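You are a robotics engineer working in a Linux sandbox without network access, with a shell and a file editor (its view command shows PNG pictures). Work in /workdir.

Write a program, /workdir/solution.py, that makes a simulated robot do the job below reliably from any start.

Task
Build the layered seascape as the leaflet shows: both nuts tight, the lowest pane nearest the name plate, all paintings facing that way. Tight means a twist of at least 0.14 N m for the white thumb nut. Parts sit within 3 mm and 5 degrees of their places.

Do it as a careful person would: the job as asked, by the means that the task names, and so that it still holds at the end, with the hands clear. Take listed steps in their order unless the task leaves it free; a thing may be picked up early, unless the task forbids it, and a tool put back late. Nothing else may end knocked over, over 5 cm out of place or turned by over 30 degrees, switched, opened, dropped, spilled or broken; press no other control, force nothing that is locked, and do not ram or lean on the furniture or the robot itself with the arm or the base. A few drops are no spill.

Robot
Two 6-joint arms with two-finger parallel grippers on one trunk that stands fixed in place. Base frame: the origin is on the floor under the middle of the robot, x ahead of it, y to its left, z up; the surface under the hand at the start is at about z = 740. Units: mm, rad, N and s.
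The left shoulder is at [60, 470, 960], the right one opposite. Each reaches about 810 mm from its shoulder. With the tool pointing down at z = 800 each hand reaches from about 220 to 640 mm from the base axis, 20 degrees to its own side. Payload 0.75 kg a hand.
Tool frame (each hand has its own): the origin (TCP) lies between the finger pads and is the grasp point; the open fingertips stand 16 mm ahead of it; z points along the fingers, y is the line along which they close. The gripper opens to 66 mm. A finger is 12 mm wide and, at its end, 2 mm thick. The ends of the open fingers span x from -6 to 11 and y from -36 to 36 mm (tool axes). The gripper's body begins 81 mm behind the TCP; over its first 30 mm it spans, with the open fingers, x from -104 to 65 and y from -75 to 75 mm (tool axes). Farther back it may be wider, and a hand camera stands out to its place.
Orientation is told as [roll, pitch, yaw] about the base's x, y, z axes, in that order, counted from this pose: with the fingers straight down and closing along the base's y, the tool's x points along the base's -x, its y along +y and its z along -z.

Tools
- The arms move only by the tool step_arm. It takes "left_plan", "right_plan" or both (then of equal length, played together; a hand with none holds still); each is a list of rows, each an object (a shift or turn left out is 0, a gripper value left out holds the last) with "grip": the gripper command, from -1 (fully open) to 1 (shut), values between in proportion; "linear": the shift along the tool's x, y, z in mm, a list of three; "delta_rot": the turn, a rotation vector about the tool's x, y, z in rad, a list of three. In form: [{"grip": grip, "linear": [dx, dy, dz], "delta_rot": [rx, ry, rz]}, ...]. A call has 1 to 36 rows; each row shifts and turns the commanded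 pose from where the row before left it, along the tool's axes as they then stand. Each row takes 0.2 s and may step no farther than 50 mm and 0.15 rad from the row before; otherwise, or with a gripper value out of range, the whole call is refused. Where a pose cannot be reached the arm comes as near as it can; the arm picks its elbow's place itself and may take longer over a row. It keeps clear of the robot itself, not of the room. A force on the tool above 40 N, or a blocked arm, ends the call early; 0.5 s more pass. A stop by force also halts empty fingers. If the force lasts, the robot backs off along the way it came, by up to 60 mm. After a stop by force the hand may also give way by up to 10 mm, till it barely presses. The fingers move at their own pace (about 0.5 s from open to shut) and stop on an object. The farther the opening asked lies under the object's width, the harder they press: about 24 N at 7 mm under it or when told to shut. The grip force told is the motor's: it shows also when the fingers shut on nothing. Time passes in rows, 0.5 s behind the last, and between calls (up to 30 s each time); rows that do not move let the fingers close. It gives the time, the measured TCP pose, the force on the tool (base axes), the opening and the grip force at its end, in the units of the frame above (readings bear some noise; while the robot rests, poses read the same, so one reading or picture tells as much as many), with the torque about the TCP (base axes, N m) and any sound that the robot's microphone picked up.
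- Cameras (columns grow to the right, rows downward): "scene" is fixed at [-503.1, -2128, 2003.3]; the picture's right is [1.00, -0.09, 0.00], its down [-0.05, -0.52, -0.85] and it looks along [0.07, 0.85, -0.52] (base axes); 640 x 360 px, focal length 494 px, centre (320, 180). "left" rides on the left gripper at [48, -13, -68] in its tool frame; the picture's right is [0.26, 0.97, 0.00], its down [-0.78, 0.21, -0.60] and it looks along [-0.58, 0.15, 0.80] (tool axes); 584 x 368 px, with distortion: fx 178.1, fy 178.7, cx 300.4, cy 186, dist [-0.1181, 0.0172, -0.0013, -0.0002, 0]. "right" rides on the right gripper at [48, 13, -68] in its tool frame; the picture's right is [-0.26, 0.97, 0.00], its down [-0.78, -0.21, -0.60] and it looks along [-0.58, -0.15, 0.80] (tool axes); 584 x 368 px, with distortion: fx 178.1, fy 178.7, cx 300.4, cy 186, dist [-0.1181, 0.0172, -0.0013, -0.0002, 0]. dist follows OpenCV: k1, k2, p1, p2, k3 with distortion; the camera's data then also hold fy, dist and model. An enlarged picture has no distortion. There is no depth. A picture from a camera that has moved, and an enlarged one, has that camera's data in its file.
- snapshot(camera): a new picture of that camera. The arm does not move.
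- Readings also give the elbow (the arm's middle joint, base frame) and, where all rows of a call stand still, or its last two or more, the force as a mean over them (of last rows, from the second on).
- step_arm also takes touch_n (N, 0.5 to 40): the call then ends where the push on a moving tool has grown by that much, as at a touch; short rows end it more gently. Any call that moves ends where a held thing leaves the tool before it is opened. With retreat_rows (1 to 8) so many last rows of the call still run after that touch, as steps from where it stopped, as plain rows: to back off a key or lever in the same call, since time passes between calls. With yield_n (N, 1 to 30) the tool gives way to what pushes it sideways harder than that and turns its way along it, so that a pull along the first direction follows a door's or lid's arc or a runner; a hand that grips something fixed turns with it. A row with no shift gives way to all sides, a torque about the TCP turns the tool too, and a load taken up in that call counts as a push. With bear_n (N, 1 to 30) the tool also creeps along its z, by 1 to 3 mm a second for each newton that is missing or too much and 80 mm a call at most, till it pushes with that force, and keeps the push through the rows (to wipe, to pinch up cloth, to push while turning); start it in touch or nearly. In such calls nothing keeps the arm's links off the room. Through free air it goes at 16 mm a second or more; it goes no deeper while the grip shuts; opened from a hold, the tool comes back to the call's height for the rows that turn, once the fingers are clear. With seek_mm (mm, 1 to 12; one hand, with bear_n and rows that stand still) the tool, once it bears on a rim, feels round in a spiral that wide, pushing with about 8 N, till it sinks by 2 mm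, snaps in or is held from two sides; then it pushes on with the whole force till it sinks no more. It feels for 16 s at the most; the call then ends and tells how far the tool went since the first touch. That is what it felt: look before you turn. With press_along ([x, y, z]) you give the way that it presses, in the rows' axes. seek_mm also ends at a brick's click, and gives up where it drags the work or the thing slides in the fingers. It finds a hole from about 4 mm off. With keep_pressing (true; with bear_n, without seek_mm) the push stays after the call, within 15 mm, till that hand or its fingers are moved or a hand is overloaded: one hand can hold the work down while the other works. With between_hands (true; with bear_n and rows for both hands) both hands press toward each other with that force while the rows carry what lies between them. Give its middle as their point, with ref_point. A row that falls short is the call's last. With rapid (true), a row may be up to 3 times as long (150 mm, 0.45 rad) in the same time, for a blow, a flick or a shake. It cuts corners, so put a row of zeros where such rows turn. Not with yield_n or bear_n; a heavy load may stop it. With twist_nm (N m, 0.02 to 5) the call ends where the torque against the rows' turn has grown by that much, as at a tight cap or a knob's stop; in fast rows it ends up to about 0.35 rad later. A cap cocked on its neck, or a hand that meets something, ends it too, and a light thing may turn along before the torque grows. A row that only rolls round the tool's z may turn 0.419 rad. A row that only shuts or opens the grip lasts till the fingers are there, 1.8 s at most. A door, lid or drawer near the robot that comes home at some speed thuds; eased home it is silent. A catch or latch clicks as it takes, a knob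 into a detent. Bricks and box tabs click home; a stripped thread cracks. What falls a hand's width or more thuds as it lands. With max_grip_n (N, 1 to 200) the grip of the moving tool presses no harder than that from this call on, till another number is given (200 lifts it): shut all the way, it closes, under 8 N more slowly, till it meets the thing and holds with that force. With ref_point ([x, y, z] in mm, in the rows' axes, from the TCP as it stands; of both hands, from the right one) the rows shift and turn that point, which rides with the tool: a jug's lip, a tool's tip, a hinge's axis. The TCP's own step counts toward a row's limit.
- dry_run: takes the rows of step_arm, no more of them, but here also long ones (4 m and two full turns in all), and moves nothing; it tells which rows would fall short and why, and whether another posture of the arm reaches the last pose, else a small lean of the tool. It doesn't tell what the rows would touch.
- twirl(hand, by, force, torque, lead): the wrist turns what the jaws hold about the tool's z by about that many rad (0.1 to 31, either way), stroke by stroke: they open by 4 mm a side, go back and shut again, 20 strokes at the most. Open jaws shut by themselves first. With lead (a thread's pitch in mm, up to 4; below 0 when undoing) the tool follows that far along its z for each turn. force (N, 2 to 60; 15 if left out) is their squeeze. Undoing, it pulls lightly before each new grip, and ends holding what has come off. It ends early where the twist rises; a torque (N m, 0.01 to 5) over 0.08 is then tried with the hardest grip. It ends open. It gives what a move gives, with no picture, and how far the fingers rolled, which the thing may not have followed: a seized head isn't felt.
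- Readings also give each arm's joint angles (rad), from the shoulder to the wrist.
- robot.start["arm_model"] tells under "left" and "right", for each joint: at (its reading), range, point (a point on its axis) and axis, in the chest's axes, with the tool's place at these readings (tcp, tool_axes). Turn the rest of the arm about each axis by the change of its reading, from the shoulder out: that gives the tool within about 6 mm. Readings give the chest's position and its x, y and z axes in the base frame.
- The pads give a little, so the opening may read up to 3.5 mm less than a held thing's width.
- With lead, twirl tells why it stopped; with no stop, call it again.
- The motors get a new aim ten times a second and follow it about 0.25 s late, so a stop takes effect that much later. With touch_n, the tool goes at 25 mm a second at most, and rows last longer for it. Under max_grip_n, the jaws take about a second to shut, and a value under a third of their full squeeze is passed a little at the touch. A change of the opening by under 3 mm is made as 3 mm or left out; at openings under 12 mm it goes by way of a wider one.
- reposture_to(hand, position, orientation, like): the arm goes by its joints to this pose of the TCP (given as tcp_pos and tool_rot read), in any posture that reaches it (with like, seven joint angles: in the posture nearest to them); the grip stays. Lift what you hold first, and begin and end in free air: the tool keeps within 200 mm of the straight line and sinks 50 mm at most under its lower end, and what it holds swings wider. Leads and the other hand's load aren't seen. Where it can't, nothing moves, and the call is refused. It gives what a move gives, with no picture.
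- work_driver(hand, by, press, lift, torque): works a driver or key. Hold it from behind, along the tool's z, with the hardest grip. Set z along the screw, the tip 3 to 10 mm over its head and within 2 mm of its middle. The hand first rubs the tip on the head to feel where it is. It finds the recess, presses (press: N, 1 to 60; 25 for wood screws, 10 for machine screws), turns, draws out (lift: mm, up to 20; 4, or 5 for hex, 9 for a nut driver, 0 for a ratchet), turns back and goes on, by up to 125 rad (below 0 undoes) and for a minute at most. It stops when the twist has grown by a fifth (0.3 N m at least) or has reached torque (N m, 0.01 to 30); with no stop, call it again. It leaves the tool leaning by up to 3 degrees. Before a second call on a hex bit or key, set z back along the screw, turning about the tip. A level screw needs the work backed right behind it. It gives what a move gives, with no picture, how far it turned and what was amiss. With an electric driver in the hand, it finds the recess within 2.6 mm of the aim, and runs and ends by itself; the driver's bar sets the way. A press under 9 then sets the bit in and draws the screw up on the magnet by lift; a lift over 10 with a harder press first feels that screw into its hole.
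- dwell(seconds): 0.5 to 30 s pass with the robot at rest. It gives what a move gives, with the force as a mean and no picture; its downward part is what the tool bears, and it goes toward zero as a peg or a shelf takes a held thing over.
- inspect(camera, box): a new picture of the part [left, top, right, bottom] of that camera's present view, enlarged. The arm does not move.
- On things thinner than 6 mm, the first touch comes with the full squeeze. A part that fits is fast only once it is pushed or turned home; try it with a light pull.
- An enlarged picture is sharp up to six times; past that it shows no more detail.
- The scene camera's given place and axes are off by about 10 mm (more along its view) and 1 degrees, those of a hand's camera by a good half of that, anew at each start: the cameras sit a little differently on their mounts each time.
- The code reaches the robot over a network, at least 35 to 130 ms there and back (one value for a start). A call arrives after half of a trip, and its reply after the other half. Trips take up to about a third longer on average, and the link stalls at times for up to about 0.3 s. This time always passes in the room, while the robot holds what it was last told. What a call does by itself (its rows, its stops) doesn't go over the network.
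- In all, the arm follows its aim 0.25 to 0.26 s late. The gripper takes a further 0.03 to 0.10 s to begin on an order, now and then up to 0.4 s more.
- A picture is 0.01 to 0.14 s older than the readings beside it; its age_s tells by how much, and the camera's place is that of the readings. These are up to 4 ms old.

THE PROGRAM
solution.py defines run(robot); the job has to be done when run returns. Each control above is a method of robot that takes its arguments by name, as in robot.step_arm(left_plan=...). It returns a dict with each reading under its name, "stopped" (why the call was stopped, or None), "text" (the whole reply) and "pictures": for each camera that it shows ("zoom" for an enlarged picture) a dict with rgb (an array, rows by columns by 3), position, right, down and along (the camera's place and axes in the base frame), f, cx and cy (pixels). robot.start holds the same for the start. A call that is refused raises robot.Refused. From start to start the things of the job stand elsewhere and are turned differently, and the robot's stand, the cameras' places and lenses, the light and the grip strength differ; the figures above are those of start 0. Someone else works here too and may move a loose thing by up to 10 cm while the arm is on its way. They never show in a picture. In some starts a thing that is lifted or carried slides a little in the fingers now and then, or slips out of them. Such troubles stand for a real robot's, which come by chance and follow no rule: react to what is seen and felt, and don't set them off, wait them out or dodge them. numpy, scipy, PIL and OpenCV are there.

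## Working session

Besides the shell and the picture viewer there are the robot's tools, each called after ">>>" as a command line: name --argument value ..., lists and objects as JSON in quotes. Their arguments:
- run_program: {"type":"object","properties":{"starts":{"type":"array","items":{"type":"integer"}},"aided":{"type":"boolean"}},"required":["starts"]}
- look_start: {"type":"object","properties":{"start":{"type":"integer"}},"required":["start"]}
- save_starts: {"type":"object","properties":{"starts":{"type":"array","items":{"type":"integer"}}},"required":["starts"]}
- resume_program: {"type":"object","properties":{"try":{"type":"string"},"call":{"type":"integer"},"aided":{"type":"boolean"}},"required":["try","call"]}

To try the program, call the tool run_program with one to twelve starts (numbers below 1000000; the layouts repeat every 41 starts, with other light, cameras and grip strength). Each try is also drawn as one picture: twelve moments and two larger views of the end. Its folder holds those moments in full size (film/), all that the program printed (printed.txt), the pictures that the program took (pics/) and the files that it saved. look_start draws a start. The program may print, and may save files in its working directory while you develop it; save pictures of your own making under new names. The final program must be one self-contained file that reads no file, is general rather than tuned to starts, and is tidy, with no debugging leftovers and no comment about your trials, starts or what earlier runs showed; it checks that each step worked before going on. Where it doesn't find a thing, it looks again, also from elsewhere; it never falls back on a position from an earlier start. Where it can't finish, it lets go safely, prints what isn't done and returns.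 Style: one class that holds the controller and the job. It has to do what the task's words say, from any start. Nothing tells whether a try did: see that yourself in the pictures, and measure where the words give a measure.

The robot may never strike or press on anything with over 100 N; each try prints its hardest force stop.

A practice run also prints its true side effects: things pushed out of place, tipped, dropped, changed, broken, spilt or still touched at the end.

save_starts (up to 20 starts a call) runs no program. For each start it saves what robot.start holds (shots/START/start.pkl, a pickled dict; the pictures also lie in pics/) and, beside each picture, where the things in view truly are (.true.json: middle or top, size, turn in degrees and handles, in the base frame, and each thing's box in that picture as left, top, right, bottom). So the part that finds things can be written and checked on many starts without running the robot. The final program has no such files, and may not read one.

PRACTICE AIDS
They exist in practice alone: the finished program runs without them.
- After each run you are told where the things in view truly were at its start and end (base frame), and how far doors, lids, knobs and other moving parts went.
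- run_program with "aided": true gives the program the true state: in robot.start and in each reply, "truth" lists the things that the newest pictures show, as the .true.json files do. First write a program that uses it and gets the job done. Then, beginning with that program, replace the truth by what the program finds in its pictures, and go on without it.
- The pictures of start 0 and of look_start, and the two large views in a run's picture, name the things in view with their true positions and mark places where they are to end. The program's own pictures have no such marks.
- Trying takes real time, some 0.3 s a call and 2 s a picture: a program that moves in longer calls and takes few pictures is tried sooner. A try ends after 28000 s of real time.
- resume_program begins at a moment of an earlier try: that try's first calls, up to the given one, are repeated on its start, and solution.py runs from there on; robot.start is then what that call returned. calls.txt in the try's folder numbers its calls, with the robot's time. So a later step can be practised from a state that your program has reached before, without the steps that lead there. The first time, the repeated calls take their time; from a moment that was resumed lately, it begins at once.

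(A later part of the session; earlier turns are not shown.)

```bash
cd /workdir && cat src/c_core.py src/f_plan.py
```

```text
# Prior spread of an arm's errors: joint zeros, sag, shoulder, camera mount, lens, passing slack.
ARM_SPREAD = np.r_[[0.025] * 3, [0.035] * 2, 0.05, 0.002, 0.003, 0.02, 0.02, 0.004, 0.004, 2.0,
                   [0.01] * 3, 4.0, 4.0, 9.0, 0.01, 0.01, 0.01, 0.0012, 0.0015, 0.0015, [0.003] * 3]
ZEROS, SAG, ROOT, MOUNT, LENS, SLACK = (slice(a, b) for a, b in itertools.pairwise((0, 6, 10, 13, 19, 22, 28)))


# What no single fit is trusted beyond: turn, shift, lens (as variances).
FIT_FLOOR = np.array([0.0015] * 3 + [0.15] * 3 + [0.001] * 3) ** 2


def resting(M, shift, yaw):
    """Covariance of the pose of a thing that lies on something level."""
    return spread_about(inv(move(M[:3, 3])) @ M, [0.003, 0.003, yaw, shift, shift, 0.25])


def spread_about(M, deviations):
    """Covariance of a thing's pose M, from deviations about the axes of the frame that M is given in."""
    change = adjoint(inv(M)) * deviations
    return change @ change.T


IN_HOLDER = np.diag([0.012, 0.003, 0.005, 2.0, 0.5, 0.3]) ** 2
IN_SEAT = np.diag([0.004, 0.003, 0.004, 0.4, 0.4, 0.2]) ** 2
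ASKEW = np.diag([0.04, 0.03, 0.01, 1.0, 1.0, 2.0]) ** 2    # of a thing that may have missed its seat
SLIP = np.array([0.003, 0.03, 0.003, 2.0, 0.15, 2.0])      # of a held thing, about the tool's axes

# Where the left hand looks from: x, y, z, and in degrees its yaw and its lean ahead and outward.
SURVEY = ((310, 320, 1000, 0, 0, 0), (330, 200, 960, 70, 10, -20), (320, 120, 990, 20, 12, 0),
          (400, 130, 1000, -90, 0, 0), (440, 110, 980, -30, 25, -15), (600, 280, 1010, -90, 18, 0),
          (480, 330, 1010, -20, 5, 0))


HOVER = 35.0                                # the hand looks from this far over a grasp
SPREAD = 16.0                               # the jaws open this much wider than a thing
STROKE = 2.75                               # the wrist rolls this far to either side
NUT_TWIST = 0.14                            # N m
FREE_RUN = 36.0                             # a nut surely turns this far before it meets the rail

BAR_SEATS = flat(0, 0, np.array([0, pi]), CHANNEL_FLOOR)


def rail_seat(side):
    return flat(0, side * (PIN_Y - RAIL_HOLE_Y), (1 - side) * pi / 2, DECK)


def nut_seats(side):
    return flat(0, side * PIN_Y, np.arange(6) * pi / 3, DECK + RAIL_HEIGHT)


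def pane_seat(number):
    return flat((number - 3) * PITCH, 0, -pi / 2, DECK + NOTCH_FLOOR)


# Ways into the seats. A row holds roll and pitch in degrees, the shift, the height of the lowest corner,
# and how far the wrist sways the part along and across itself. A tilted part enters with one corner,
# well inside, and then moves over to the walls beside that corner.
BAR_WAY = ((10, 2.5, -2, 2, 12, 0, 0), (10, 2.5, -2, 2, 6.3, 0, 0), (10, 2.5, 1, -1, 6.3, 0, 0),
           (2, 0.5, 0.7, -0.7, 4.5, 0, 0), (0, 0, 0, 0, 2.5, 0, 0))
RAIL_WAY = tuple((0, 0, 0, 0, height, 0, 0) for height in (37, 28, 17, 8)) + ((0, 0, 0, 1, 0, 0, 0),)
NUT_WAY = ((0, 0, 0, 0, 11, 0, 0), (0, 0, 0, 0, 7, 0, 0), (0, 0, 0, 0, 3.8, 0, 0), (0, 0, 0, 0, 3.8, 3, 3))
PANE_WAY = ((0, 6, -4.5, 0, 21, 0, 0), (0, 6, -4.5, 0, 10, 1, 4), (0, 6, 3, 0, 10, 0, 0),
            (0, 0, 2.5, 0, 9, 1.5, 4), (0, 0, 0.5, 0, 1, 0, 0))
BETWEEN_NUTS_WAY = ((0, 6, -4.5, 0, 39, 0, 0), (0, 6, -4.5, 0, 28, 0, 0), (0, 6, 3.5, 0, 28, 0, 0),
                    (0, 3, 3, 0, 21, 0, 0), (0, 3, 2, 0, 10, 1, 4), (0, 0, 0.5, 0, 6, 1.5, 4), (0, 0, 0, 0, 1, 0, 0))


def ways_in(thing):
    """The thing's poses on its way in, in the frame of its seat: one way for each corner that may lead."""
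    steps = np.array([np.array(thing.way)[:, :5] * (y, x, x, y, 1) for x in (1, -1) for y in (1, -1)])
    turns = pose(radians(steps[..., :3]) * [1, 1, 0])
    return move(steps[..., 2:] - carry(turns, thing.shape.corners)[..., 2:].min(-2) * Z) @ turns


def cramp(gap):
    """The cost of so little room round a hand."""
    return 0.6 * max(7 - gap, 0) + 3 * max(4 - gap, 0) if gap > -2 else np.inf


def upright_only(thing):
    """Rules out the grasps that can't spin the thing about its axis."""
    distance = np.where(thing.grasps[:, 2, 2] < -0.999, norm(thing.grasps[:, :3, 3], axis=1), np.inf)
    return np.where(distance < distance.min() + 1, 0, np.inf)


class SeascapeBuilder:
    """Controller and job."""

    def __init__(self, robot):
        self.robot = robot
        self.reply = robot.start
        self.state = np.zeros(2 * len(ARM_SPREAD))
        self.cov = np.diag(np.tile(ARM_SPREAD, 2) ** 2)
        self.things = []
        self.arms = {}
        for number, hand in enumerate(SIDE):
            q = backward(hand, reading_pose(self.reply, hand))
            self.arms[hand] = Record(block=np.arange(len(ARM_SPREAD)) + number * len(ARM_SPREAD),
                                     q=q, slack_at=q, aim=q, way=np.zeros(6), trim=np.zeros((2, 6)),
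                                     synced=False, held=None, failed=[])
        for hand, arm in self.arms.items():
            arm.wide = self.view_of(hand, robot.start["pictures"][hand])
        leans, from_below = np.arange(-56, 57, 8), np.outer((1, -1), np.arange(75, 151, 15))
        both_ways, all_round = (0, pi), np.arange(24) * pi / 12
        self.base = self.add("base", base_model(), least_size=25, least_share=0.6, width=22,
                             grasps=grasps((-40, -20, 0, 20, 40), DECK + 9, both_ways, leans[2:-2]))
        self.board = self.add("board", board_model(), least_size=25, least_share=0.5)
        self.leaflet = self.add("leaflet", leaflet_model())
        self.bar = self.add("light bar", bar_model(), least_size=12, least_share=0.6, feature=whiteness, width=22,
                            grasps=grasps((-40, -20, 0, 20, 40), 14.5, both_ways, leans), way=BAR_WAY, short=7.3)
        self.rails = [self.add("rail", rail_model(), least_size=15, least_share=0.52, feature=brownness, width=33.5,
                               grasps=grasps((-55, -33, -11, 11, 33, 55), (16, 23), both_ways, leans), way=RAIL_WAY, short=5.5)
                      for _ in range(2)]
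        self.nuts = [self.add("nut", nut_model(), least_size=4, least_share=0.55, feature=whiteness, width=20.7,
                              grasps=np.vstack([grasps(0, (11, 15, 19.5), all_round, leans), grasps(0, 11, all_round, from_below)]),
                              way=NUT_WAY, short=10.5) for _ in range(2)]
        self.panes = [self.add(name + " pane", pane_model(height), least_size=10, least_share=0.42, width=5,
                               grasps=grasps((-20, -10, 0, 10, 20), height - 13, both_ways, leans), 
                               way=BETWEEN_NUTS_WAY if name == "boat" else PANE_WAY, short=5.5)
                      for name, height in PANES.items()]

    # ------------------------------------------------------------ estimation

    def bend(self, hand, q, errors):
        """How far the joints truly are from their readings."""
        sag = np.zeros(errors.shape[:-1] + (6,))
        sag[..., 1:5] = errors[..., SAG]
        return errors[..., ZEROS] + errors[..., SLACK] + sag * weight_torques(hand, q)

    def root(self, hand, errors):
        lean = errors[..., ROOT]
        return pose(lean * [1, 1, 0], shoulder(hand) + lean * Z) @ move(-shoulder(hand))

    def tool(self, hand, q=None, state=None):
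        """Where the tool truly is at these joint readings."""
        arm = self.arms[hand]
        q = arm.q if q is None else q
        errors = (self.state if state is None else state)[..., arm.block]
        return self.root(hand, errors) @ forward(hand, q + self.bend(hand, q, errors))

    def joints(self, hand, M):
        """The joint readings at which the tool truly is at M."""
        errors = self.state[self.arms[hand].block]
        q = backward(hand, inv(self.root(hand, errors)) @ M)
        return q - self.bend(hand, q, errors)

    def camera(self, view, state=None):
        state = self.state if state is None else state
        mount = untwist(state[..., self.arms[view.hand].block[MOUNT]])
        return self.tool(view.hand, view.q, state) @ view.mount @ mount

    def lens(self, view, state=None):
        return (self.state if state is None else state)[..., self.arms[view.hand].block[LENS]]

    def frame(self, carrier, state=None):
        """The pose of a hand or a thing; with None, of the room."""
        state = self.state if state is None else state
        if carrier is None:
            return np.eye(4)
        if isinstance(carrier, str):
            return self.tool(carrier, state=state)
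        return self.frame(carrier.carrier, state) @ carrier.pose @ untwist(state[..., carrier.block])

    def add(self, name, shape, **more):
        """A new thing, not yet found."""
        size = len(self.state)
        self.state, self.cov = np.pad(self.state, (0, 6)), np.pad(self.cov, (0, 6))
        thing = Record(name=name, kind=name.split()[-1], shape=shape, block=np.arange(size, size + 6),
                       carrier=None, pose=None, **more)
        self.things.append(thing)
        return thing

    def known(self, thing):
        return thing.pose is not None and (not isinstance(thing.carrier, Record) or self.known(thing.carrier))

    def put(self, thing, carrier, M, spread):
        """Forgets where the thing was: it is at M in its carrier's frame."""
        thing.carrier, thing.pose = carrier, M
        self.cov[thing.block] = self.cov[:, thing.block] = 0
        self.doubt(thing, spread)

    def doubt(self, thing, spread):
        self.cov[np.ix_(thing.block, thing.block)] += spread

    def expect(self, view, place, about=None):
        """The pose in the camera's frame, the lens, and their slopes over the state.

        place gives the pose in the room for a stack of states.
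        """
        states = self.state + 1e-5 * np.eye(len(self.state) + 1)[:, 1:]
        M = inv(self.camera(view, states)) @ place(states)
        values = np.c_[twist(inv(M[0] if about is None else about) @ M), self.lens(view, states)]
        return M[0], values[0], (values[1:] - values[0]).T / 1e-5

    def blockers(self, view, thing):
        """What may hide the thing, in the camera's frame."""
        back = inv(self.camera(view))
        result = [(other.shape.outer, back @ self.frame(other))
                  for other in self.things if other is not thing and self.known(other)]
        return result + [(hulls, back @ self.tool(hand, q)) for hand, q, hulls in view.hands]

    def sight(self, view, shape, place, blockers, more=0):
        """Fits a shape near where it is expected; more adds to the covariance of its pose."""
        self.attend(view.hand, view.q)
        M, values, slopes = self.expect(view, place)
        spread = slopes @ self.cov @ slopes.T + np.diag(FIT_FLOOR)
        spread[:6, :6] += more
        return fit_edges(view, shape, M, values[6:], spread, blockers)

    def absorb(self, view, place, fit):
        """Kalman update with a fit."""
        soften = inv(np.eye(9) + fit.information * FIT_FLOOR)
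        information, push = soften @ fit.information, soften @ fit.push
        before = self.state
        for _ in range(2):
            _, values, slopes = self.expect(view, place, fit.pose)
            miss = values - np.r_[np.zeros(6), fit.lens] + slopes @ (before - self.state)
            gain = self.cov @ slopes.T @ inv(np.eye(9) + information @ slopes @ self.cov @ slopes.T)
            self.state = before + gain @ (push - information @ miss)
        self.cov -= gain @ information @ slopes @ self.cov
        self.cov = (self.cov + self.cov.T) / 2
        for thing in self.things:
            if thing.pose is not None:
                thing.pose = thing.pose @ untwist(self.state[thing.block])
            self.state[thing.block] = 0

    def see(self, view, thing, motion=None):
        """Takes in what the picture tells of the thing. False if it isn't there, None if out of sight.

        motion is the covariance of a usual move since it was last seen; far less and far more are tried too.
        """
        def place(states):
            return self.frame(thing, states)
        blockers, options = self.blockers(view, thing), []
        for more, handicap in [(0, 0)] if motion is None else [(0.01 * motion, 0), (motion, 0.04), (16 * motion, 0.18)]:
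            fit = self.sight(view, thing.shape, place, blockers, more)
            if fit is not None and fit.size >= thing.least_size:
                options.append((fit.share - 0.04 * max(fit.surprise - 3.5, 0), handicap, fit, more))
        if not options:
            return None
        merit, handicap, fit, more = max(options, key=lambda option: option[0] - option[1])
        if merit - min(handicap, 0.08) < thing.least_share:
            return False
        self.doubt(thing, more)
        self.absorb(view, place, fit)
        return True

    def see_in(self, views, thing, motion):
        """Takes in pictures of a thing that may have moved before the first of them; true if one shows it."""
        seen = False
        for view in views:
            seen = self.see(view, thing, None if seen else motion) or seen
        return seen

    def see_fingers(self, *views):
        """The fingertips show how the camera sits on the hand. Only bold edges are their outline."""
        def place(states, depth=0):
            return self.tool(view.hand, view.q, states) @ move(depth * view.mount[:3, 2])
        view = Record(**{**vars(views[-1]), "image": np.percentile([v.image for v in views], 70, 0), "bold": 0.7})
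        shape = fingers_model(self.opening(view.hand))
        fits = [self.sight(view, shape, functools.partial(place, depth=depth), []) for depth in (0, -12, 12, -24, 24)]
        fits = [fit for fit in fits if fit is not None and fit.share > 0.6]
        if fits:
            self.absorb(view, place, max(fits, key=lambda fit: fit.share - 0.02 * fit.surprise))

    def view_of(self, hand, picture):
        axes = np.eye(4)
        axes[:3] = np.array([picture[key] for key in ("right", "down", "along", "position")]).T
        hands = [(name, arm.q, [planes_of(corners) - [0, 0, 0, 1 if name == hand else 4]
                                for corners in hand_solids(self.opening(name))[:4 if name == hand else None]])
                 for name, arm in self.arms.items()]
        return Record(hand=hand, q=self.arms[hand].q, image=picture["rgb"].astype(np.float32), hands=hands,
                      mount=inv(reading_pose(self.reply, hand)) @ untwist(twist(axes)),
                      focal=np.array([picture["f"], picture.get("fy", picture["f"])]),
                      centre=np.array([picture["cx"], picture["cy"]]) - 0.5,
                      dist=picture.get("dist", np.zeros(5)), bold=0.12)

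    def opening(self, hand):
        return self.reply[hand + "_opening"]

    def attend(self, hand, q):
        """Makes the arm's slack that of this posture: it changes as the arm moves."""
        arm = self.arms[hand]
        travel = abs(q - arm.slack_at).max()
        if travel > 0.002:
            slack, kept = arm.block[SLACK], 0.95 * np.exp(-travel / 0.6)
            self.state[slack] *= kept
            self.cov[slack] *= kept
            self.cov[:, slack] *= kept
            self.cov[slack, slack] += (1 - kept ** 2) * ARM_SPREAD[SLACK] ** 2
            arm.slack_at = q

    def call(self, control, **arguments):
        reply = getattr(self.robot, control)(**arguments)
        if "left_tcp_pos" in reply:
            self.reply = reply
            for hand, arm in self.arms.items():
                arm.q = backward(hand, reading_pose(reply, hand))
                self.attend(hand, arm.q)
        return reply

    def photograph(self, hand, points=None):
        """A new picture: of the whole view, or enlarged round these points of the room."""
        arm = self.arms[hand]
        if points is None:
            return self.view_of(hand, self.call("snapshot", camera=hand)["pictures"][hand])
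        wide = Record(**{**vars(arm.wide), "q": arm.q})
        pixels = project(wide, carry(inv(self.camera(wide)), points), self.lens(wide))
        size = np.array(wide.image.shape[1::-1])
        low, high = np.clip(pixels.min(0) - 8, 0, size), np.clip(pixels.max(0) + 8, 0, size)
        half = size * np.clip(((high - low) / size).max(), 0.2, 1) / 2
        middle = np.clip((low + high) / 2, half, size - half)
        part = [int(round(v)) for v in np.r_[middle - half, middle + half]]
        return self.view_of(hand, self.call("inspect", camera=hand, box=part)["pictures"]["zoom"])

    # ------------------------------------------------------------ planning

    def effort(self, hand, M):
        """How awkward a pose is for the arm; infinite where it can't be reached."""
        q, length = backward(hand, M) - self.state[self.arms[hand].block[ZEROS]], stretch(hand, M)
        spare = np.minimum(q - JOINT_LOW, JOINT_HIGH - q).min(-1)
        cost = (np.maximum(length - 560, 0) / 20) ** 2 + (np.maximum(0.3 - spare, 0) / 0.17) ** 2
        for tool in self.arms[hand].failed:
            cost = cost + 5 * np.exp(-(((M - tool) / [0.4, 0.4, 0.4, 50]) ** 2).sum((-2, -1)))
        return np.where((length < REACH) & (spare > 0) & (M[..., 0, 3] > 215), cost, np.inf)

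    def efforts(self, hand, thing, poses):
        """How awkward each grasp of the thing is at each of these poses."""
        upward = (poses[:, None, 2:3] @ thing.grasps)[:, :, 0]
        usable = np.nonzero((upward[..., 2] < -0.5) & (abs(upward[..., 1]) < 0.3))
        tools, pinch = poses[usable[0]] @ thing.grasps[usable[1]], carry(thing.grasps, PINCH)
        costs = np.full(upward.shape[:2], np.inf)
        costs[usable] = (np.maximum(self.effort(hand, tools), self.effort(hand, move(HOVER * Z) @ tools))
                         + (np.arccos(np.minimum(-tools[:, 2, 2], 1)) / 0.8) ** 2
                         + 20 * abs(tools[:, 2, 1]) - 0.5 * tools[:, 2, 0])
        return costs + (norm(pinch[:, :2], axis=1) / 30) ** 2 + (pinch[:, 2] - pinch[:, 2].min()) / 3

    def hindrance(self, thing, tool, points):
        """The cost of what stands round a grasp, and the opening for it: where room is short, the fingers open less."""
        tools = move(np.outer([0, 15, HOVER], Z)) @ tool
        narrow, wide = cramp(self.clearance(tools, thing.width + SPREAD / 2, points).min()), np.inf
        if narrow < np.inf:
            wide = cramp(self.clearance(tools, thing.width + SPREAD, points).min())
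        return (wide, thing.width + SPREAD) if wide <= narrow else (narrow, thing.width + SPREAD / 2)

    def plan(self, thing, goals=None, extra=0, skip=()):
        """The best hand, grasp, opening and goal to take the thing, and in one go to one of these poses, if any."""
        start = self.frame(thing)
        costs = {hand: self.efforts(hand, thing, start[None]) + extra
                 + (0 if goals is None else self.efforts(hand, thing, goals)) for hand in SIDE}
        here, there = self.obstacles(*skip), self.obstacles(thing, *skip)
        best = Record(cost=np.inf)
        for least, hand, number in sorted((least, hand, number) for hand in SIDE
                                          for number, least in enumerate(costs[hand].min(0))):
            if least >= best.cost:
                break
            grasp = thing.grasps[number]
            hindrance, opening = self.hindrance(thing, start @ grasp, here)
            cost = costs[hand][:, number] + hindrance
            for goal in np.argsort(cost)[:40]:
                if cost[goal] < best.cost and goals is not None:
                    tools = move(np.outer([10, 25, 45], Z)) @ goals[goal] @ grasp
                    cost[goal] += cramp(self.clearance(tools, thing.width + SPREAD, there).min())
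                if cost[goal] < best.cost:
                    best = Record(hand=hand, grasp=grasp, opening=opening, goal=goal, cost=cost[goal])
        return best

    def onward(self, thing, poses, goals, extra=0):
        """For each pose, the least effort of taking the thing from there to one of the goals."""
        return np.min([(self.efforts(hand, thing, poses) + (self.efforts(hand, thing, goals) + extra).min(0)).min(1)
                       for hand in SIDE], axis=0)

    def free_places(self, thing, avoid):
        """Poses on the felt where the thing can stand or a fallen nut can lie, and how much room it has at each."""
        def spread(rests, step):
            x, y = (a.ravel() for a in np.meshgrid(np.arange(-250, 50, step), np.arange(-340, 341, step)))
            return (flat(x, y, 0, 0)[:, None] @ rests.reshape(-1, 4, 4)).reshape(-1, 4, 4)
        local = spread(spin(Z, np.arange(0, 2 * pi, pi / 2 if thing.kind == "nut" else pi / 6)), 40)
        if thing.kind == "nut" and self.frame(thing)[2, 2] < 0.5:
            sides = lying(thing.shape, 1) @ spin(Z, np.arange(3) * pi / 3)
            local = np.vstack([local, spread(spin(Z, np.arange(8) * pi / 4)[:, None] @ sides, 68),
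                               spread(spin(Z, np.arange(4) * pi / 2) @ lying(thing.shape, 2), 68)])
        local = local[(abs(carry(local, thing.shape.corners)[..., :2]) < [268, 372]).all((1, 2))]
        poses = self.frame(self.board) @ local
        outline = carry(poses, np.unique(cloud(thing.shape.corners, 12) * [1, 1, 0], axis=0))[..., :2]
        room = KDTree(np.vstack([self.obstacles(thing), avoid])[:, :2]).query(outline)[0].min(1)
        return poses[room > 20], room[room > 20]

    def relay(self, thing, goals, extra, avoid):
        """A plan that takes the thing to a free place, from where it is easily taken on to one of the goals."""
        poses, room = self.free_places(thing, avoid)
        far = 150 - 120 * poses[:, 2, 2] + norm((poses - goals[0])[:, :2, 3], axis=1) / 20
        extra = np.minimum(extra, 100)
        later = np.minimum(self.onward(thing, poses, goals, extra), far) + (30 / room) ** 2
        for _ in range(10):
            plan = self.plan(thing, poses, later[:, None])
            if plan.cost == np.inf:
                break
            plan.place = poses[plan.goal]
            rest, thing.pose = thing.pose, plan.place
            hindered = min(self.plan(thing, goals, extra).cost, far[plan.goal]) - later[plan.goal]
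            thing.pose = rest
            if hindered < 1.5:
                break
            later[norm((poses - plan.place)[:, :3, 3], axis=1) < 1] += hindered
        return plan

    def way_home(self):
        """The base's poses from now till the hands reach its studs and slots from above."""
        def places(front, side):
            x, y = (a.ravel() for a in np.meshgrid(np.arange(front, -65, 15), np.arange(-side, side + 1, 15)))
            poses = np.vstack([way[-1:], self.frame(self.board) @ flat(x, y, 0, 0)])
            return poses, norm((poses - way[-1])[:, :2, 3], axis=1) / 100 + 1.5 * (np.arange(len(poses)) > 0)

        def spinning(thing, at):
            return np.min([(self.efforts(hand, thing, at) + upright_only(thing)).min(1) for hand in SIDE], axis=0)

        way = [self.base.pose]
        if abs(wrap(yaw_of(way[0]) - yaw_of(self.frame(self.board)))) > 0.35:
            poses, cost = places(-150, 60)
            way.append(poses[1 + np.argmin((cost + spinning(self.base, poses))[1:])])
        poses, cost = places(-178, 75)
        for nut, side in zip(self.nuts, (1, -1)):
            cost += 2 * np.minimum(spinning(nut, poses @ nut_seats(side)[0]), 60)
        for number, pane in enumerate(self.panes):
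            if pane.carrier is not self.base:
                cost += 0.5 * np.minimum(self.onward(pane, poses @ pane_seat(number), self.frame(pane)[None]), 60)
        return way + [poses[np.argmin(cost)]]
```

```bash
cd /workdir && cat src/b_shapes.py
```

```text
# ---------------------------------------------------------------- shapes

def box(x0, x1, y0, y1, z0, z1):
    return np.array(list(itertools.product((x0, x1), (y0, y1), (z0, z1))), float)


def rod(x, y, *rings, sides=16):
    """A solid of revolution from its (radius, height) rings."""
    angles = np.arange(sides) * 2 * pi / sides
    return np.array([[x + r * np.cos(a), y + r * np.sin(a), z] for r, z in rings for a in angles])


def planes_of(corners):
    planes = ConvexHull(corners).equations
    return planes[np.unique(np.round(planes, 4) + 0.0, axis=0, return_index=True)[1]]


def edge_samples(a, b, left, right, step):
    """Rows of point, stretch of edge, and the normals on its two sides."""
    count = max(1, round(norm(b - a) / step))
    return [np.r_[a + (b - a) * (k + 0.5) / count, (b - a) / count, left, right] for k in range(count)]


def model(solids, marks=(), step=2.5, coarse=None):
    """The edges of a union of convex solids, and of marks drawn on level faces.

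    The coarse boxes stand for the shape where it hides or hinders something.
    """
    hulls = [planes_of(corners) for corners in solids]
    rows, owner = [], []
    for number, corners in enumerate(solids):
        hull = ConvexHull(corners)
        normals = hull.equations[:, :3]
        for face, corner in itertools.product(range(len(normals)), range(3)):
            beside = hull.neighbors[face, corner]
            if beside > face and normals[face] @ normals[beside] < 0.9999:
                ends = corners[np.delete(hull.simplices[face], corner)]
                rows += edge_samples(*ends, normals[face], normals[beside], step)
        owner += [number] * (len(rows) - len(owner))
    rows, owner = np.array(rows), np.array(owner)
    angles = (np.arange(24)[:, None] + 0.37) * pi / 12
    across = np.cross(rows[:, 3:6] / norm(rows[:, 3:6], axis=1)[:, None], rows[:, 6:9])
    probes = rows[:, None, :3] + 0.1 * (np.cos(angles) * rows[:, None, 6:9] + np.sin(angles) * across[:, None])
    inside = np.array([(probes @ h[:, :3].T + h[:, 3] < 1e-6).all(2) for h in hulls])
    filled = inside.any(0).sum(1)
    joint = filled > inside[owner, np.arange(len(rows))].sum(1)
    rows[joint, 6:] = 0
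    rows = list(rows[~joint | ((filled != 12) & (filled < 23))])
    for outline in marks:
        for a, b in zip(outline, np.roll(outline, -1, 0)):
            rows += edge_samples(a, b, Z, Z, step)
    rows = np.array(rows)
    bend = (rows[:, 6:9] * rows[:, 9:]).sum(1)
    coarse = coarse or [np.vstack(solids)]
    return Record(points=rows[:, :3], along=rows[:, 3:6], left=rows[:, 6:9], right=rows[:, 9:],
                  smooth=(bend > 0.9) & (bend < 0.9999), hulls=hulls,
                  corners=coarse[0], middle=(coarse[0].min(0) + coarse[0].max(0)) / 2,
                  outer=[planes_of(c) for c in coarse], cloud=np.vstack([cloud(c, 2.4 * step) for c in coarse]))


def joined(shape, part, M):
    """The shape with a part fixed to it at M."""
    turn, back = M[:3, :3].T, inv(M)
    rows = dict(points=carry(M, part.points), cloud=carry(M, part.cloud), smooth=part.smooth,
                along=part.along @ turn, left=part.left @ turn, right=part.right @ turn)
    more = {name: np.concatenate([getattr(shape, name), values]) for name, values in rows.items()}
    for name in ("hulls", "outer"):
        more[name] = getattr(shape, name) + [planes @ back for planes in getattr(part, name)]
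    return Record(**{**vars(shape), **more})


def lying(shape, quarters):
    """The pose in which the shape, rolled about its x by so many quarter turns, rests over the origin."""
    rolled = spin(X, quarters * pi / 2) @ move(-shape.middle)
    return move(-carry(rolled, shape.corners)[:, 2].min() * Z) @ rolled


def cloud(corners, step):
    """Points all over the faces of a box."""
    low, high = corners.min(0), corners.max(0)
    grid = np.array(list(itertools.product(*(np.linspace(a, b, 2 + int((b - a) / step)) for a, b in zip(low, high)))))
    return grid[((grid == low) | (grid == high)).any(1)]


def hidden(hulls, eye, points):
    """Which points lie behind one of these convex solids."""
    rays = points - eye
    length = norm(rays, axis=1)
    result = np.zeros(len(points), bool)
    for planes in hulls:
        slope = rays @ planes[:, :3].T / length[:, None]
        meet = -(planes[:, :3] @ eye + planes[:, 3] + 0.05) / np.where(abs(slope) < 1e-9, 1e-9, slope)
        leave = np.minimum(np.where(slope >= 0, meet, np.inf).min(1), length - 0.4)
        result |= np.where(slope < 0, meet, 0).max(1) < leave
    return result


DECK = 22.0                                 # top of the base
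CHANNEL_FLOOR = 13.2
PIN_Y = 71.6
STUD_TOP = 56.0
RAIL_HOLE_Y = 6.0
RAIL_HEIGHT = 26.0
NOTCH_FLOOR = 9.0
PITCH = 22.0                                # from notch to notch
PANES = {"sand": 50, "surf": 62, "wave": 74, "boat": 86, "lighthouse": 98, "hill": 110, "sunset": 122}
HOLDERS = [(-200, -275), (-215, 275), (-90, -275), (-130, 275), (-45, 275), (25, -295), (47, 295)]


def base_model():
    """The base, which stands on low feet; its name plate is on the face toward -x."""
    solids, pins = [box(-92, 92, -92, 92, 2.8, CHANNEL_FLOOR)], []
    for s in (1, -1):
        solids += [box(-92, 92, 11.7 * s, 92 * s, CHANNEL_FLOOR, DECK),
                   box(75.8 * s, 92 * s, -11.7, 11.7, CHANNEL_FLOOR, DECK)]
        pins += [rod(x, PIN_Y * s, (3, DECK), (3, DECK + 12.6), (1.9, DECK + 14.2)) for x in (-66, 66)]
        pins.append(rod(0, PIN_Y * s, (2.7, DECK), (2.7, STUD_TOP - 0.8), (1.9, STUD_TOP)))
    return model(solids + pins, coarse=[box(-92, 92, -92, 92, 0, DECK)] + pins)


def rail_model():
    """A rail; its notches open toward -y."""
    solids = [box(-86, 86, -4.9, 17, 0, RAIL_HEIGHT), box(-86, 86, -16.5, -4.9, 0, NOTCH_FLOOR)]
    tooth = [(8, NOTCH_FLOOR), (8, RAIL_HEIGHT - 4.1), (6.2, RAIL_HEIGHT + 0.06)]
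    for middle in (np.arange(8) - 3.5) * PITCH:
        solids.append(np.array([[middle + x * s, y, z] for x, z in tooth for s in (1, -1) for y in (-16.5, -4.9)]))
    return model(solids, [rod(x, RAIL_HOLE_Y, (3.5, RAIL_HEIGHT)) for x in (-66, 0, 66)])


def bar_model():
    lamp = np.array([[-3.2, -3.7, 16], [3.2, -3.7, 16], [3.2, 3.7, 16], [-3.2, 3.7, 16]])
    return model([box(-74.7, 74.7, -10.8, 10.8, 0.2, 15.4)], [lamp + 21.1 * k * X for k in range(-3, 4)],
                 coarse=[box(-75, 75, -11, 11, 0, 16)])


def nut_model():
    """A thumb nut, its open end down. Only its top has a sharp rim."""
    shape = model([rod(0, 0, (7.9, 0), (7.9, 3.1), sides=32),
                   rod(0, 0, (7.9, 3.1), (10.35, 5.3), (10.35, 16.6), (9.1, 18), sides=32)])
    shape.smooth = shape.points[:, 2] < 17.9
    return shape


def pane_model(height):
    """A pane; its painting faces -y."""
    return model([box(-60, 60, -2.5, 2.5, 0, height)])


def board_model():
    """The felt of the board with the pairs of strips that hold the panes."""
    strips = [box(x + 3.1 * s, x + 10.9 * s, y - 35, y + 35, 0, 11.7) for x, y in HOLDERS for s in (1, -1)]
    return model([box(-273, 273, -378.5, 378.5, -0.5, 0)] + strips, step=4, coarse=strips)


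def leaflet_model():
    """The leaflet on its stand; z runs up the sheet."""
    return model([box(0, 12, -210, 210, 0, 300)], step=8)


LEAFLET_ON_BOARD = pose(radians(28) * Y, 76 * X)


def finger_corners(side, opening):
    """The wedge of a finger and the bulge behind it, in the tool frame."""
    waist = [[-13.8, 3.4, -20], [12, 3.4, -20], [15.7, 19, -20], [-12, 19, -20]]
    wedge = np.vstack([box(-1, 9, 0, 1.7, 16.2, 16.2), waist])
    bulge = np.vstack([waist, box(-27, 29, 5, 31, -76, -40)])
    return [(corners + opening / 2 * Y) * [1, side, 1] for corners in (wedge, bulge)]


# The hand in the tool frame: slide, both cameras, wrist.
HAND_SOLIDS = [box(-22, 26, -77, 77, -102, -76), box(20, 66, -26, 26, -92, -64),
               box(-114, -40, -24, 24, -137, -90), box(-42, 42, -42, 42, -245, -102)]
HAND_CLOUD = np.vstack([cloud(corners, 20) for corners in HAND_SOLIDS + [box(-25, 25, -60, 60, -76, 16)]])
PINCH = np.array([3.0, 0, 9])               # where the pads bear


def hand_solids(opening):
    return finger_corners(1, opening) + finger_corners(-1, opening) + HAND_SOLIDS


def grasps(offsets, heights, turns, leans):
    """Tool poses in a thing's frame. The jaws close level; an upright tool is near its own axis."""
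    offset, height, turn, lean = (a.ravel() for a in np.meshgrid(offsets, heights, turns, radians(leans)))
    pinch = PINCH - np.outer(lean == 0, PINCH * X / 2)
    return move(np.outer(offset, X) + np.outer(height, Z)) @ spin(Z, turn) @ spin(Y, lean) @ DOWN @ move(-pinch)


def fingers_model(opening):
    """The outlines of the two fingertips."""
    shape = model([finger_corners(side, opening)[0] for side in (1, -1)], step=1.5)
    shape.smooth[:] = True
    near_tip = shape.points[:, 2] > -10
    for field in ("points", "along", "left", "right", "smooth"):
        setattr(shape, field, getattr(shape, field)[near_tip])
    return shape


# ---------------------------------------------------------------- pictures

CLEAR_RAY = np.array([-0.17, 0, 0.985])     # the middle of what a hand camera sees beside the fingers


def project(view, points, lens):
    """Pixels of points given in the camera's frame; lens holds the errors of focal length and centre."""
    xy = points[..., :2] / np.maximum(points[..., 2:], 1e-3)
    r2 = np.minimum((xy * xy).sum(-1, keepdims=True), 25)
    k1, k2, p1, p2, k3 = view.dist
    a, b = xy[..., :1], xy[..., 1:]
    xy = xy * (1 + r2 * (k1 + r2 * (k2 + r2 * k3))) + np.concatenate(
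        [2 * p1 * a * b + p2 * (r2 + 2 * a * a), p1 * (r2 + 2 * b * b) + 2 * p2 * a * b], -1)
    return (xy * (1 + lens[..., :1]) + lens[..., 1:]) * view.focal + view.centre


def sample(image, pixels):
    return cv2.remap(image, pixels[..., 0].astype(np.float32), pixels[..., 1].astype(np.float32),
                     cv2.INTER_LINEAR, borderMode=cv2.BORDER_REPLICATE)


def in_sight(view, points, lens, blockers):
    """Which points of the camera's frame the picture shows."""
    pixels = project(view, points, lens)
    shown = (points[:, 2] > 15) & (pixels > 3).all(1) & (pixels < np.array(view.image.shape[1::-1]) - 4).all(1)
    for hulls, M in blockers:
        back = inv(M)
        shown[shown] = ~hidden(hulls, back[:3, 3], carry(back, points[shown]))
    return shown


def visible_edges(view, shape, M, lens, blockers):
    """The shape's edges in the picture, and how each moves across itself with the pose and the lens."""
    eye = inv(M)[:3, 3]
    left, right = (((eye - shape.points) * normals).sum(1) >= 0 for normals in (shape.left, shape.right))
    pick = np.flatnonzero(np.where(shape.smooth, left != right, left | right))
    pick = pick[in_sight(view, carry(M, shape.points[pick]), lens, blockers)]
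    pick = pick[~hidden(shape.hulls, eye, shape.points[pick])]
    if len(pick) < 8:
        return None
    points = shape.points[pick]
    pixels = project(view, carry(M, points), lens)
    along = project(view, carry(M, points + shape.along[pick]), lens) - pixels
    length = norm(along, axis=1) + 1e-9
    normal = along[:, ::-1] * [1, -1] / length[:, None]
    nudges = np.diag([1e-5] * 3 + [1e-3] * 3 + [1e-5] * 3)
    moved = project(view, carry(M @ untwist(nudges[:, :6]), points), lens + nudges[:, None, 6:])
    return Record(pixels=pixels, normal=normal, weight=np.minimum(length, 6) / 6, pick=pick,
                  slope=((moved - pixels) * normal).sum(2).T / nudges.diagonal())


def edge_peaks(view, edges, reach):
    """Offsets and strengths of the best few picture edges across each model edge."""
    offsets = np.arange(-reach - 1.5, reach + 1.51, 0.5)
    across = edges.pixels[:, None] + offsets[:, None] * edges.normal[:, None]
    along = (edges.normal[:, ::-1] * [1, -1])[:, None]
    profile = sum(sample(view.image, across + k * along) for k in (-1.5, -0.5, 0.5, 1.5)) / 4
    change = norm(profile[:, 4:] - profile[:, :-4], axis=2)
    before, here, after = change[:, :-2], change[:, 1:-1], change[:, 2:]
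    contrast = here / (profile[:, 3:-3].mean(2) + 70)
    strength = np.where((here > before) & (here >= after), np.clip((contrast - 0.025) / view.bold, 0, 1), 0)
    offset = offsets[3:-3] + 0.25 * (before - after) / np.minimum(before - 2 * here + after, -1e-6)
    best = np.argsort(-(strength > 0).astype(float) * contrast, axis=1)[:, :3 + int(reach / 8)]
    return np.take_along_axis(offset, best, 1), np.take_along_axis(strength, best, 1)


def fit_edges(view, shape, M, lens, spread, blockers):
    """Fits a shape expected at M in the camera's frame; spread is the covariance of pose and lens.

    Gives the pose and lens found, the share of the edges that the picture
    bears out, and what the picture alone tells about the nine numbers.
    """
    rng = np.random.default_rng(0)
    prior = inv(spread)
    gone = np.zeros(9)
    for width, starts in ((1.0, 80), (0.3, 24), (0.0, 1), (0.0, 1)):
        edges = visible_edges(view, shape, M, lens, blockers)
        if edges is None:
            return None
        J = edges.slope
        doubt = width * np.percentile(np.sqrt((J @ spread * J).sum(1)), 80)
        reach = np.clip(round(3 * doubt), 3, 50)
        offset, strength = edge_peaks(view, edges, reach)
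        steps = rng.standard_normal((starts, 9)) @ np.linalg.cholesky(spread).T * width
        steps[0] = 0
        for scale in np.geomspace(np.clip(doubt / 2, 1.2, 8), 1.0, 8 if width else 3):
            miss = offset - (steps @ J.T)[:, :, None]
            pull = strength / (1 + (miss / scale) ** 2) ** 2
            miss = np.take_along_axis(miss, pull.argmax(2)[..., None], 2)[..., 0]
            pull = pull.max(2) * edges.weight / scale ** 2
            information = (pull[..., None] * J).transpose(0, 2, 1) @ J
            push = (pull * miss) @ J
            step = np.linalg.solve(information + prior, (push - (steps + gone) @ prior)[..., None])[..., 0]
            steps += step
        miss = offset - (steps @ J.T)[:, :, None]
        support = (strength * np.exp(-(miss / 1.2) ** 2)).max(2) @ edges.weight
        best = np.argmax(support - 0.5 * ((steps + gone) @ prior * (steps + gone)).sum(1))
        M, lens, gone = M @ untwist(steps[best, :6]), lens + steps[best, 6:], gone + steps[best]
    return Record(pose=M, lens=lens, share=support[0] / edges.weight.sum(), size=edges.weight.sum(),
                  information=information[0], push=push[0] - information[0] @ step[0],
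                  surprise=np.sqrt(gone @ prior @ gone))


CELL = 2.5                                  # of the top view of the table
GRID = np.stack(np.meshgrid(np.arange(170, 850, CELL), np.arange(-520, 680, CELL), indexing="ij"), -1)


def warmth(logs):
    return logs[..., 0] - logs[..., 2]


def whiteness(logs):
    return logs[..., 2] - 0.5 * abs(warmth(logs) - 0.1)


def brownness(logs):
    return 0.7 * warmth(logs) - logs[..., 1]


def patches(feature, known, size, gap, yaws, count):
    """Rectangles in a top view where the feature is higher than on all four sides: (contrast, x, y, yaw)."""
    side = int(norm(feature.shape)) + 1
    half, rim = np.array(size) / 2 / CELL, 3
    best, best_yaw = np.full(feature.shape, -9.0), np.zeros(feature.shape)
    for yaw in yaws:
        turn = cv2.getRotationMatrix2D((feature.shape[1] / 2, feature.shape[0] / 2), -degrees(yaw), 1)
        turn[:, 2] += side / 2 - np.array(feature.shape[::-1]) / 2
        layers = cv2.warpAffine(np.dstack([feature * known, known, feature ** 2 * known]).astype(np.float32),
                                turn, (side, side))
        inner = cv2.blur(layers, tuple(int(h * 0.85) * 2 + 1 for h in half[::-1]))
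        mean = inner[..., 0] / (inner[..., 1] + 1e-6)
        rough = np.sqrt(np.maximum(inner[..., 2] / (inner[..., 1] + 1e-6) - mean ** 2, 0))
        steps = []
        for axis in (0, 1):
            kernel = [rim, rim]
            kernel[axis] = int(half[1 - axis]) * 2 + 1
            strip = cv2.blur(layers[..., :2], tuple(kernel))
            for sign in (1, -1):
                beside = np.roll(strip, sign * round(half[axis] + gap / CELL + rim / 2), axis)
                steps.append((mean * beside[..., 1] - beside[..., 0]) / np.maximum(beside[..., 1], 0.5))
        score = (np.min(steps, 0) + np.mean(steps, 0) - rough) / 2 * (inner[..., 1] > 0.5)
        score = cv2.warpAffine(score, turn, feature.shape[::-1], flags=cv2.WARP_INVERSE_MAP | cv2.INTER_LINEAR)
        best_yaw[score > best], best = yaw, np.maximum(best, score)
    found = []
    for _ in range(count):
        cell = np.unravel_index(best.argmax(), best.shape)
        found.append((best[cell], *GRID[cell], best_yaw[cell]))
        best[norm(GRID - GRID[cell], axis=2) < max(size) / 4 + 12] = -9
    return found


def find_board(warm, known):
    """Where the felt's rim and the holders best fit a top view of warmth."""
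    side = np.arange(-270.0, 100, 5)
    rims = [(np.c_[side, 0 * side + 380 * s], [0, s]) for s in (1, -1)]
    rims.append((np.c_[np.full(150, -275.0), np.linspace(-375, 375, 150)], [-1, 0]))
    rims += [(np.c_[np.full(12, x - 11.0), np.linspace(y - 25, y + 25, 12)], [1, 0]) for x, y in HOLDERS]
    warmer, colder = (np.vstack([points + 6 * s * np.array(way) for points, way in rims]) for s in (1, -1))
    warm = np.where(known, np.clip(warm, -0.1, 0.6), 0.25).astype(np.float32)
    best = (-np.inf,)
    for yaw in radians(np.arange(-30, 30.1, 1.5)):
        kernel = np.zeros((401, 401), np.float32)
        for points, sign in ((warmer, 1), (colder, -1)):
            np.add.at(kernel, tuple(np.round(points @ spin(Z, yaw)[:2, :2].T / CELL + 200).astype(int).T), sign)
        score = cv2.filter2D(warm, -1, cv2.GaussianBlur(kernel, (0, 0), 1), borderType=cv2.BORDER_REPLICATE)
        best = max(best, (score.max(), *GRID[np.unravel_index(score.argmax(), score.shape)], yaw))
    return flat(*best[1:])
```

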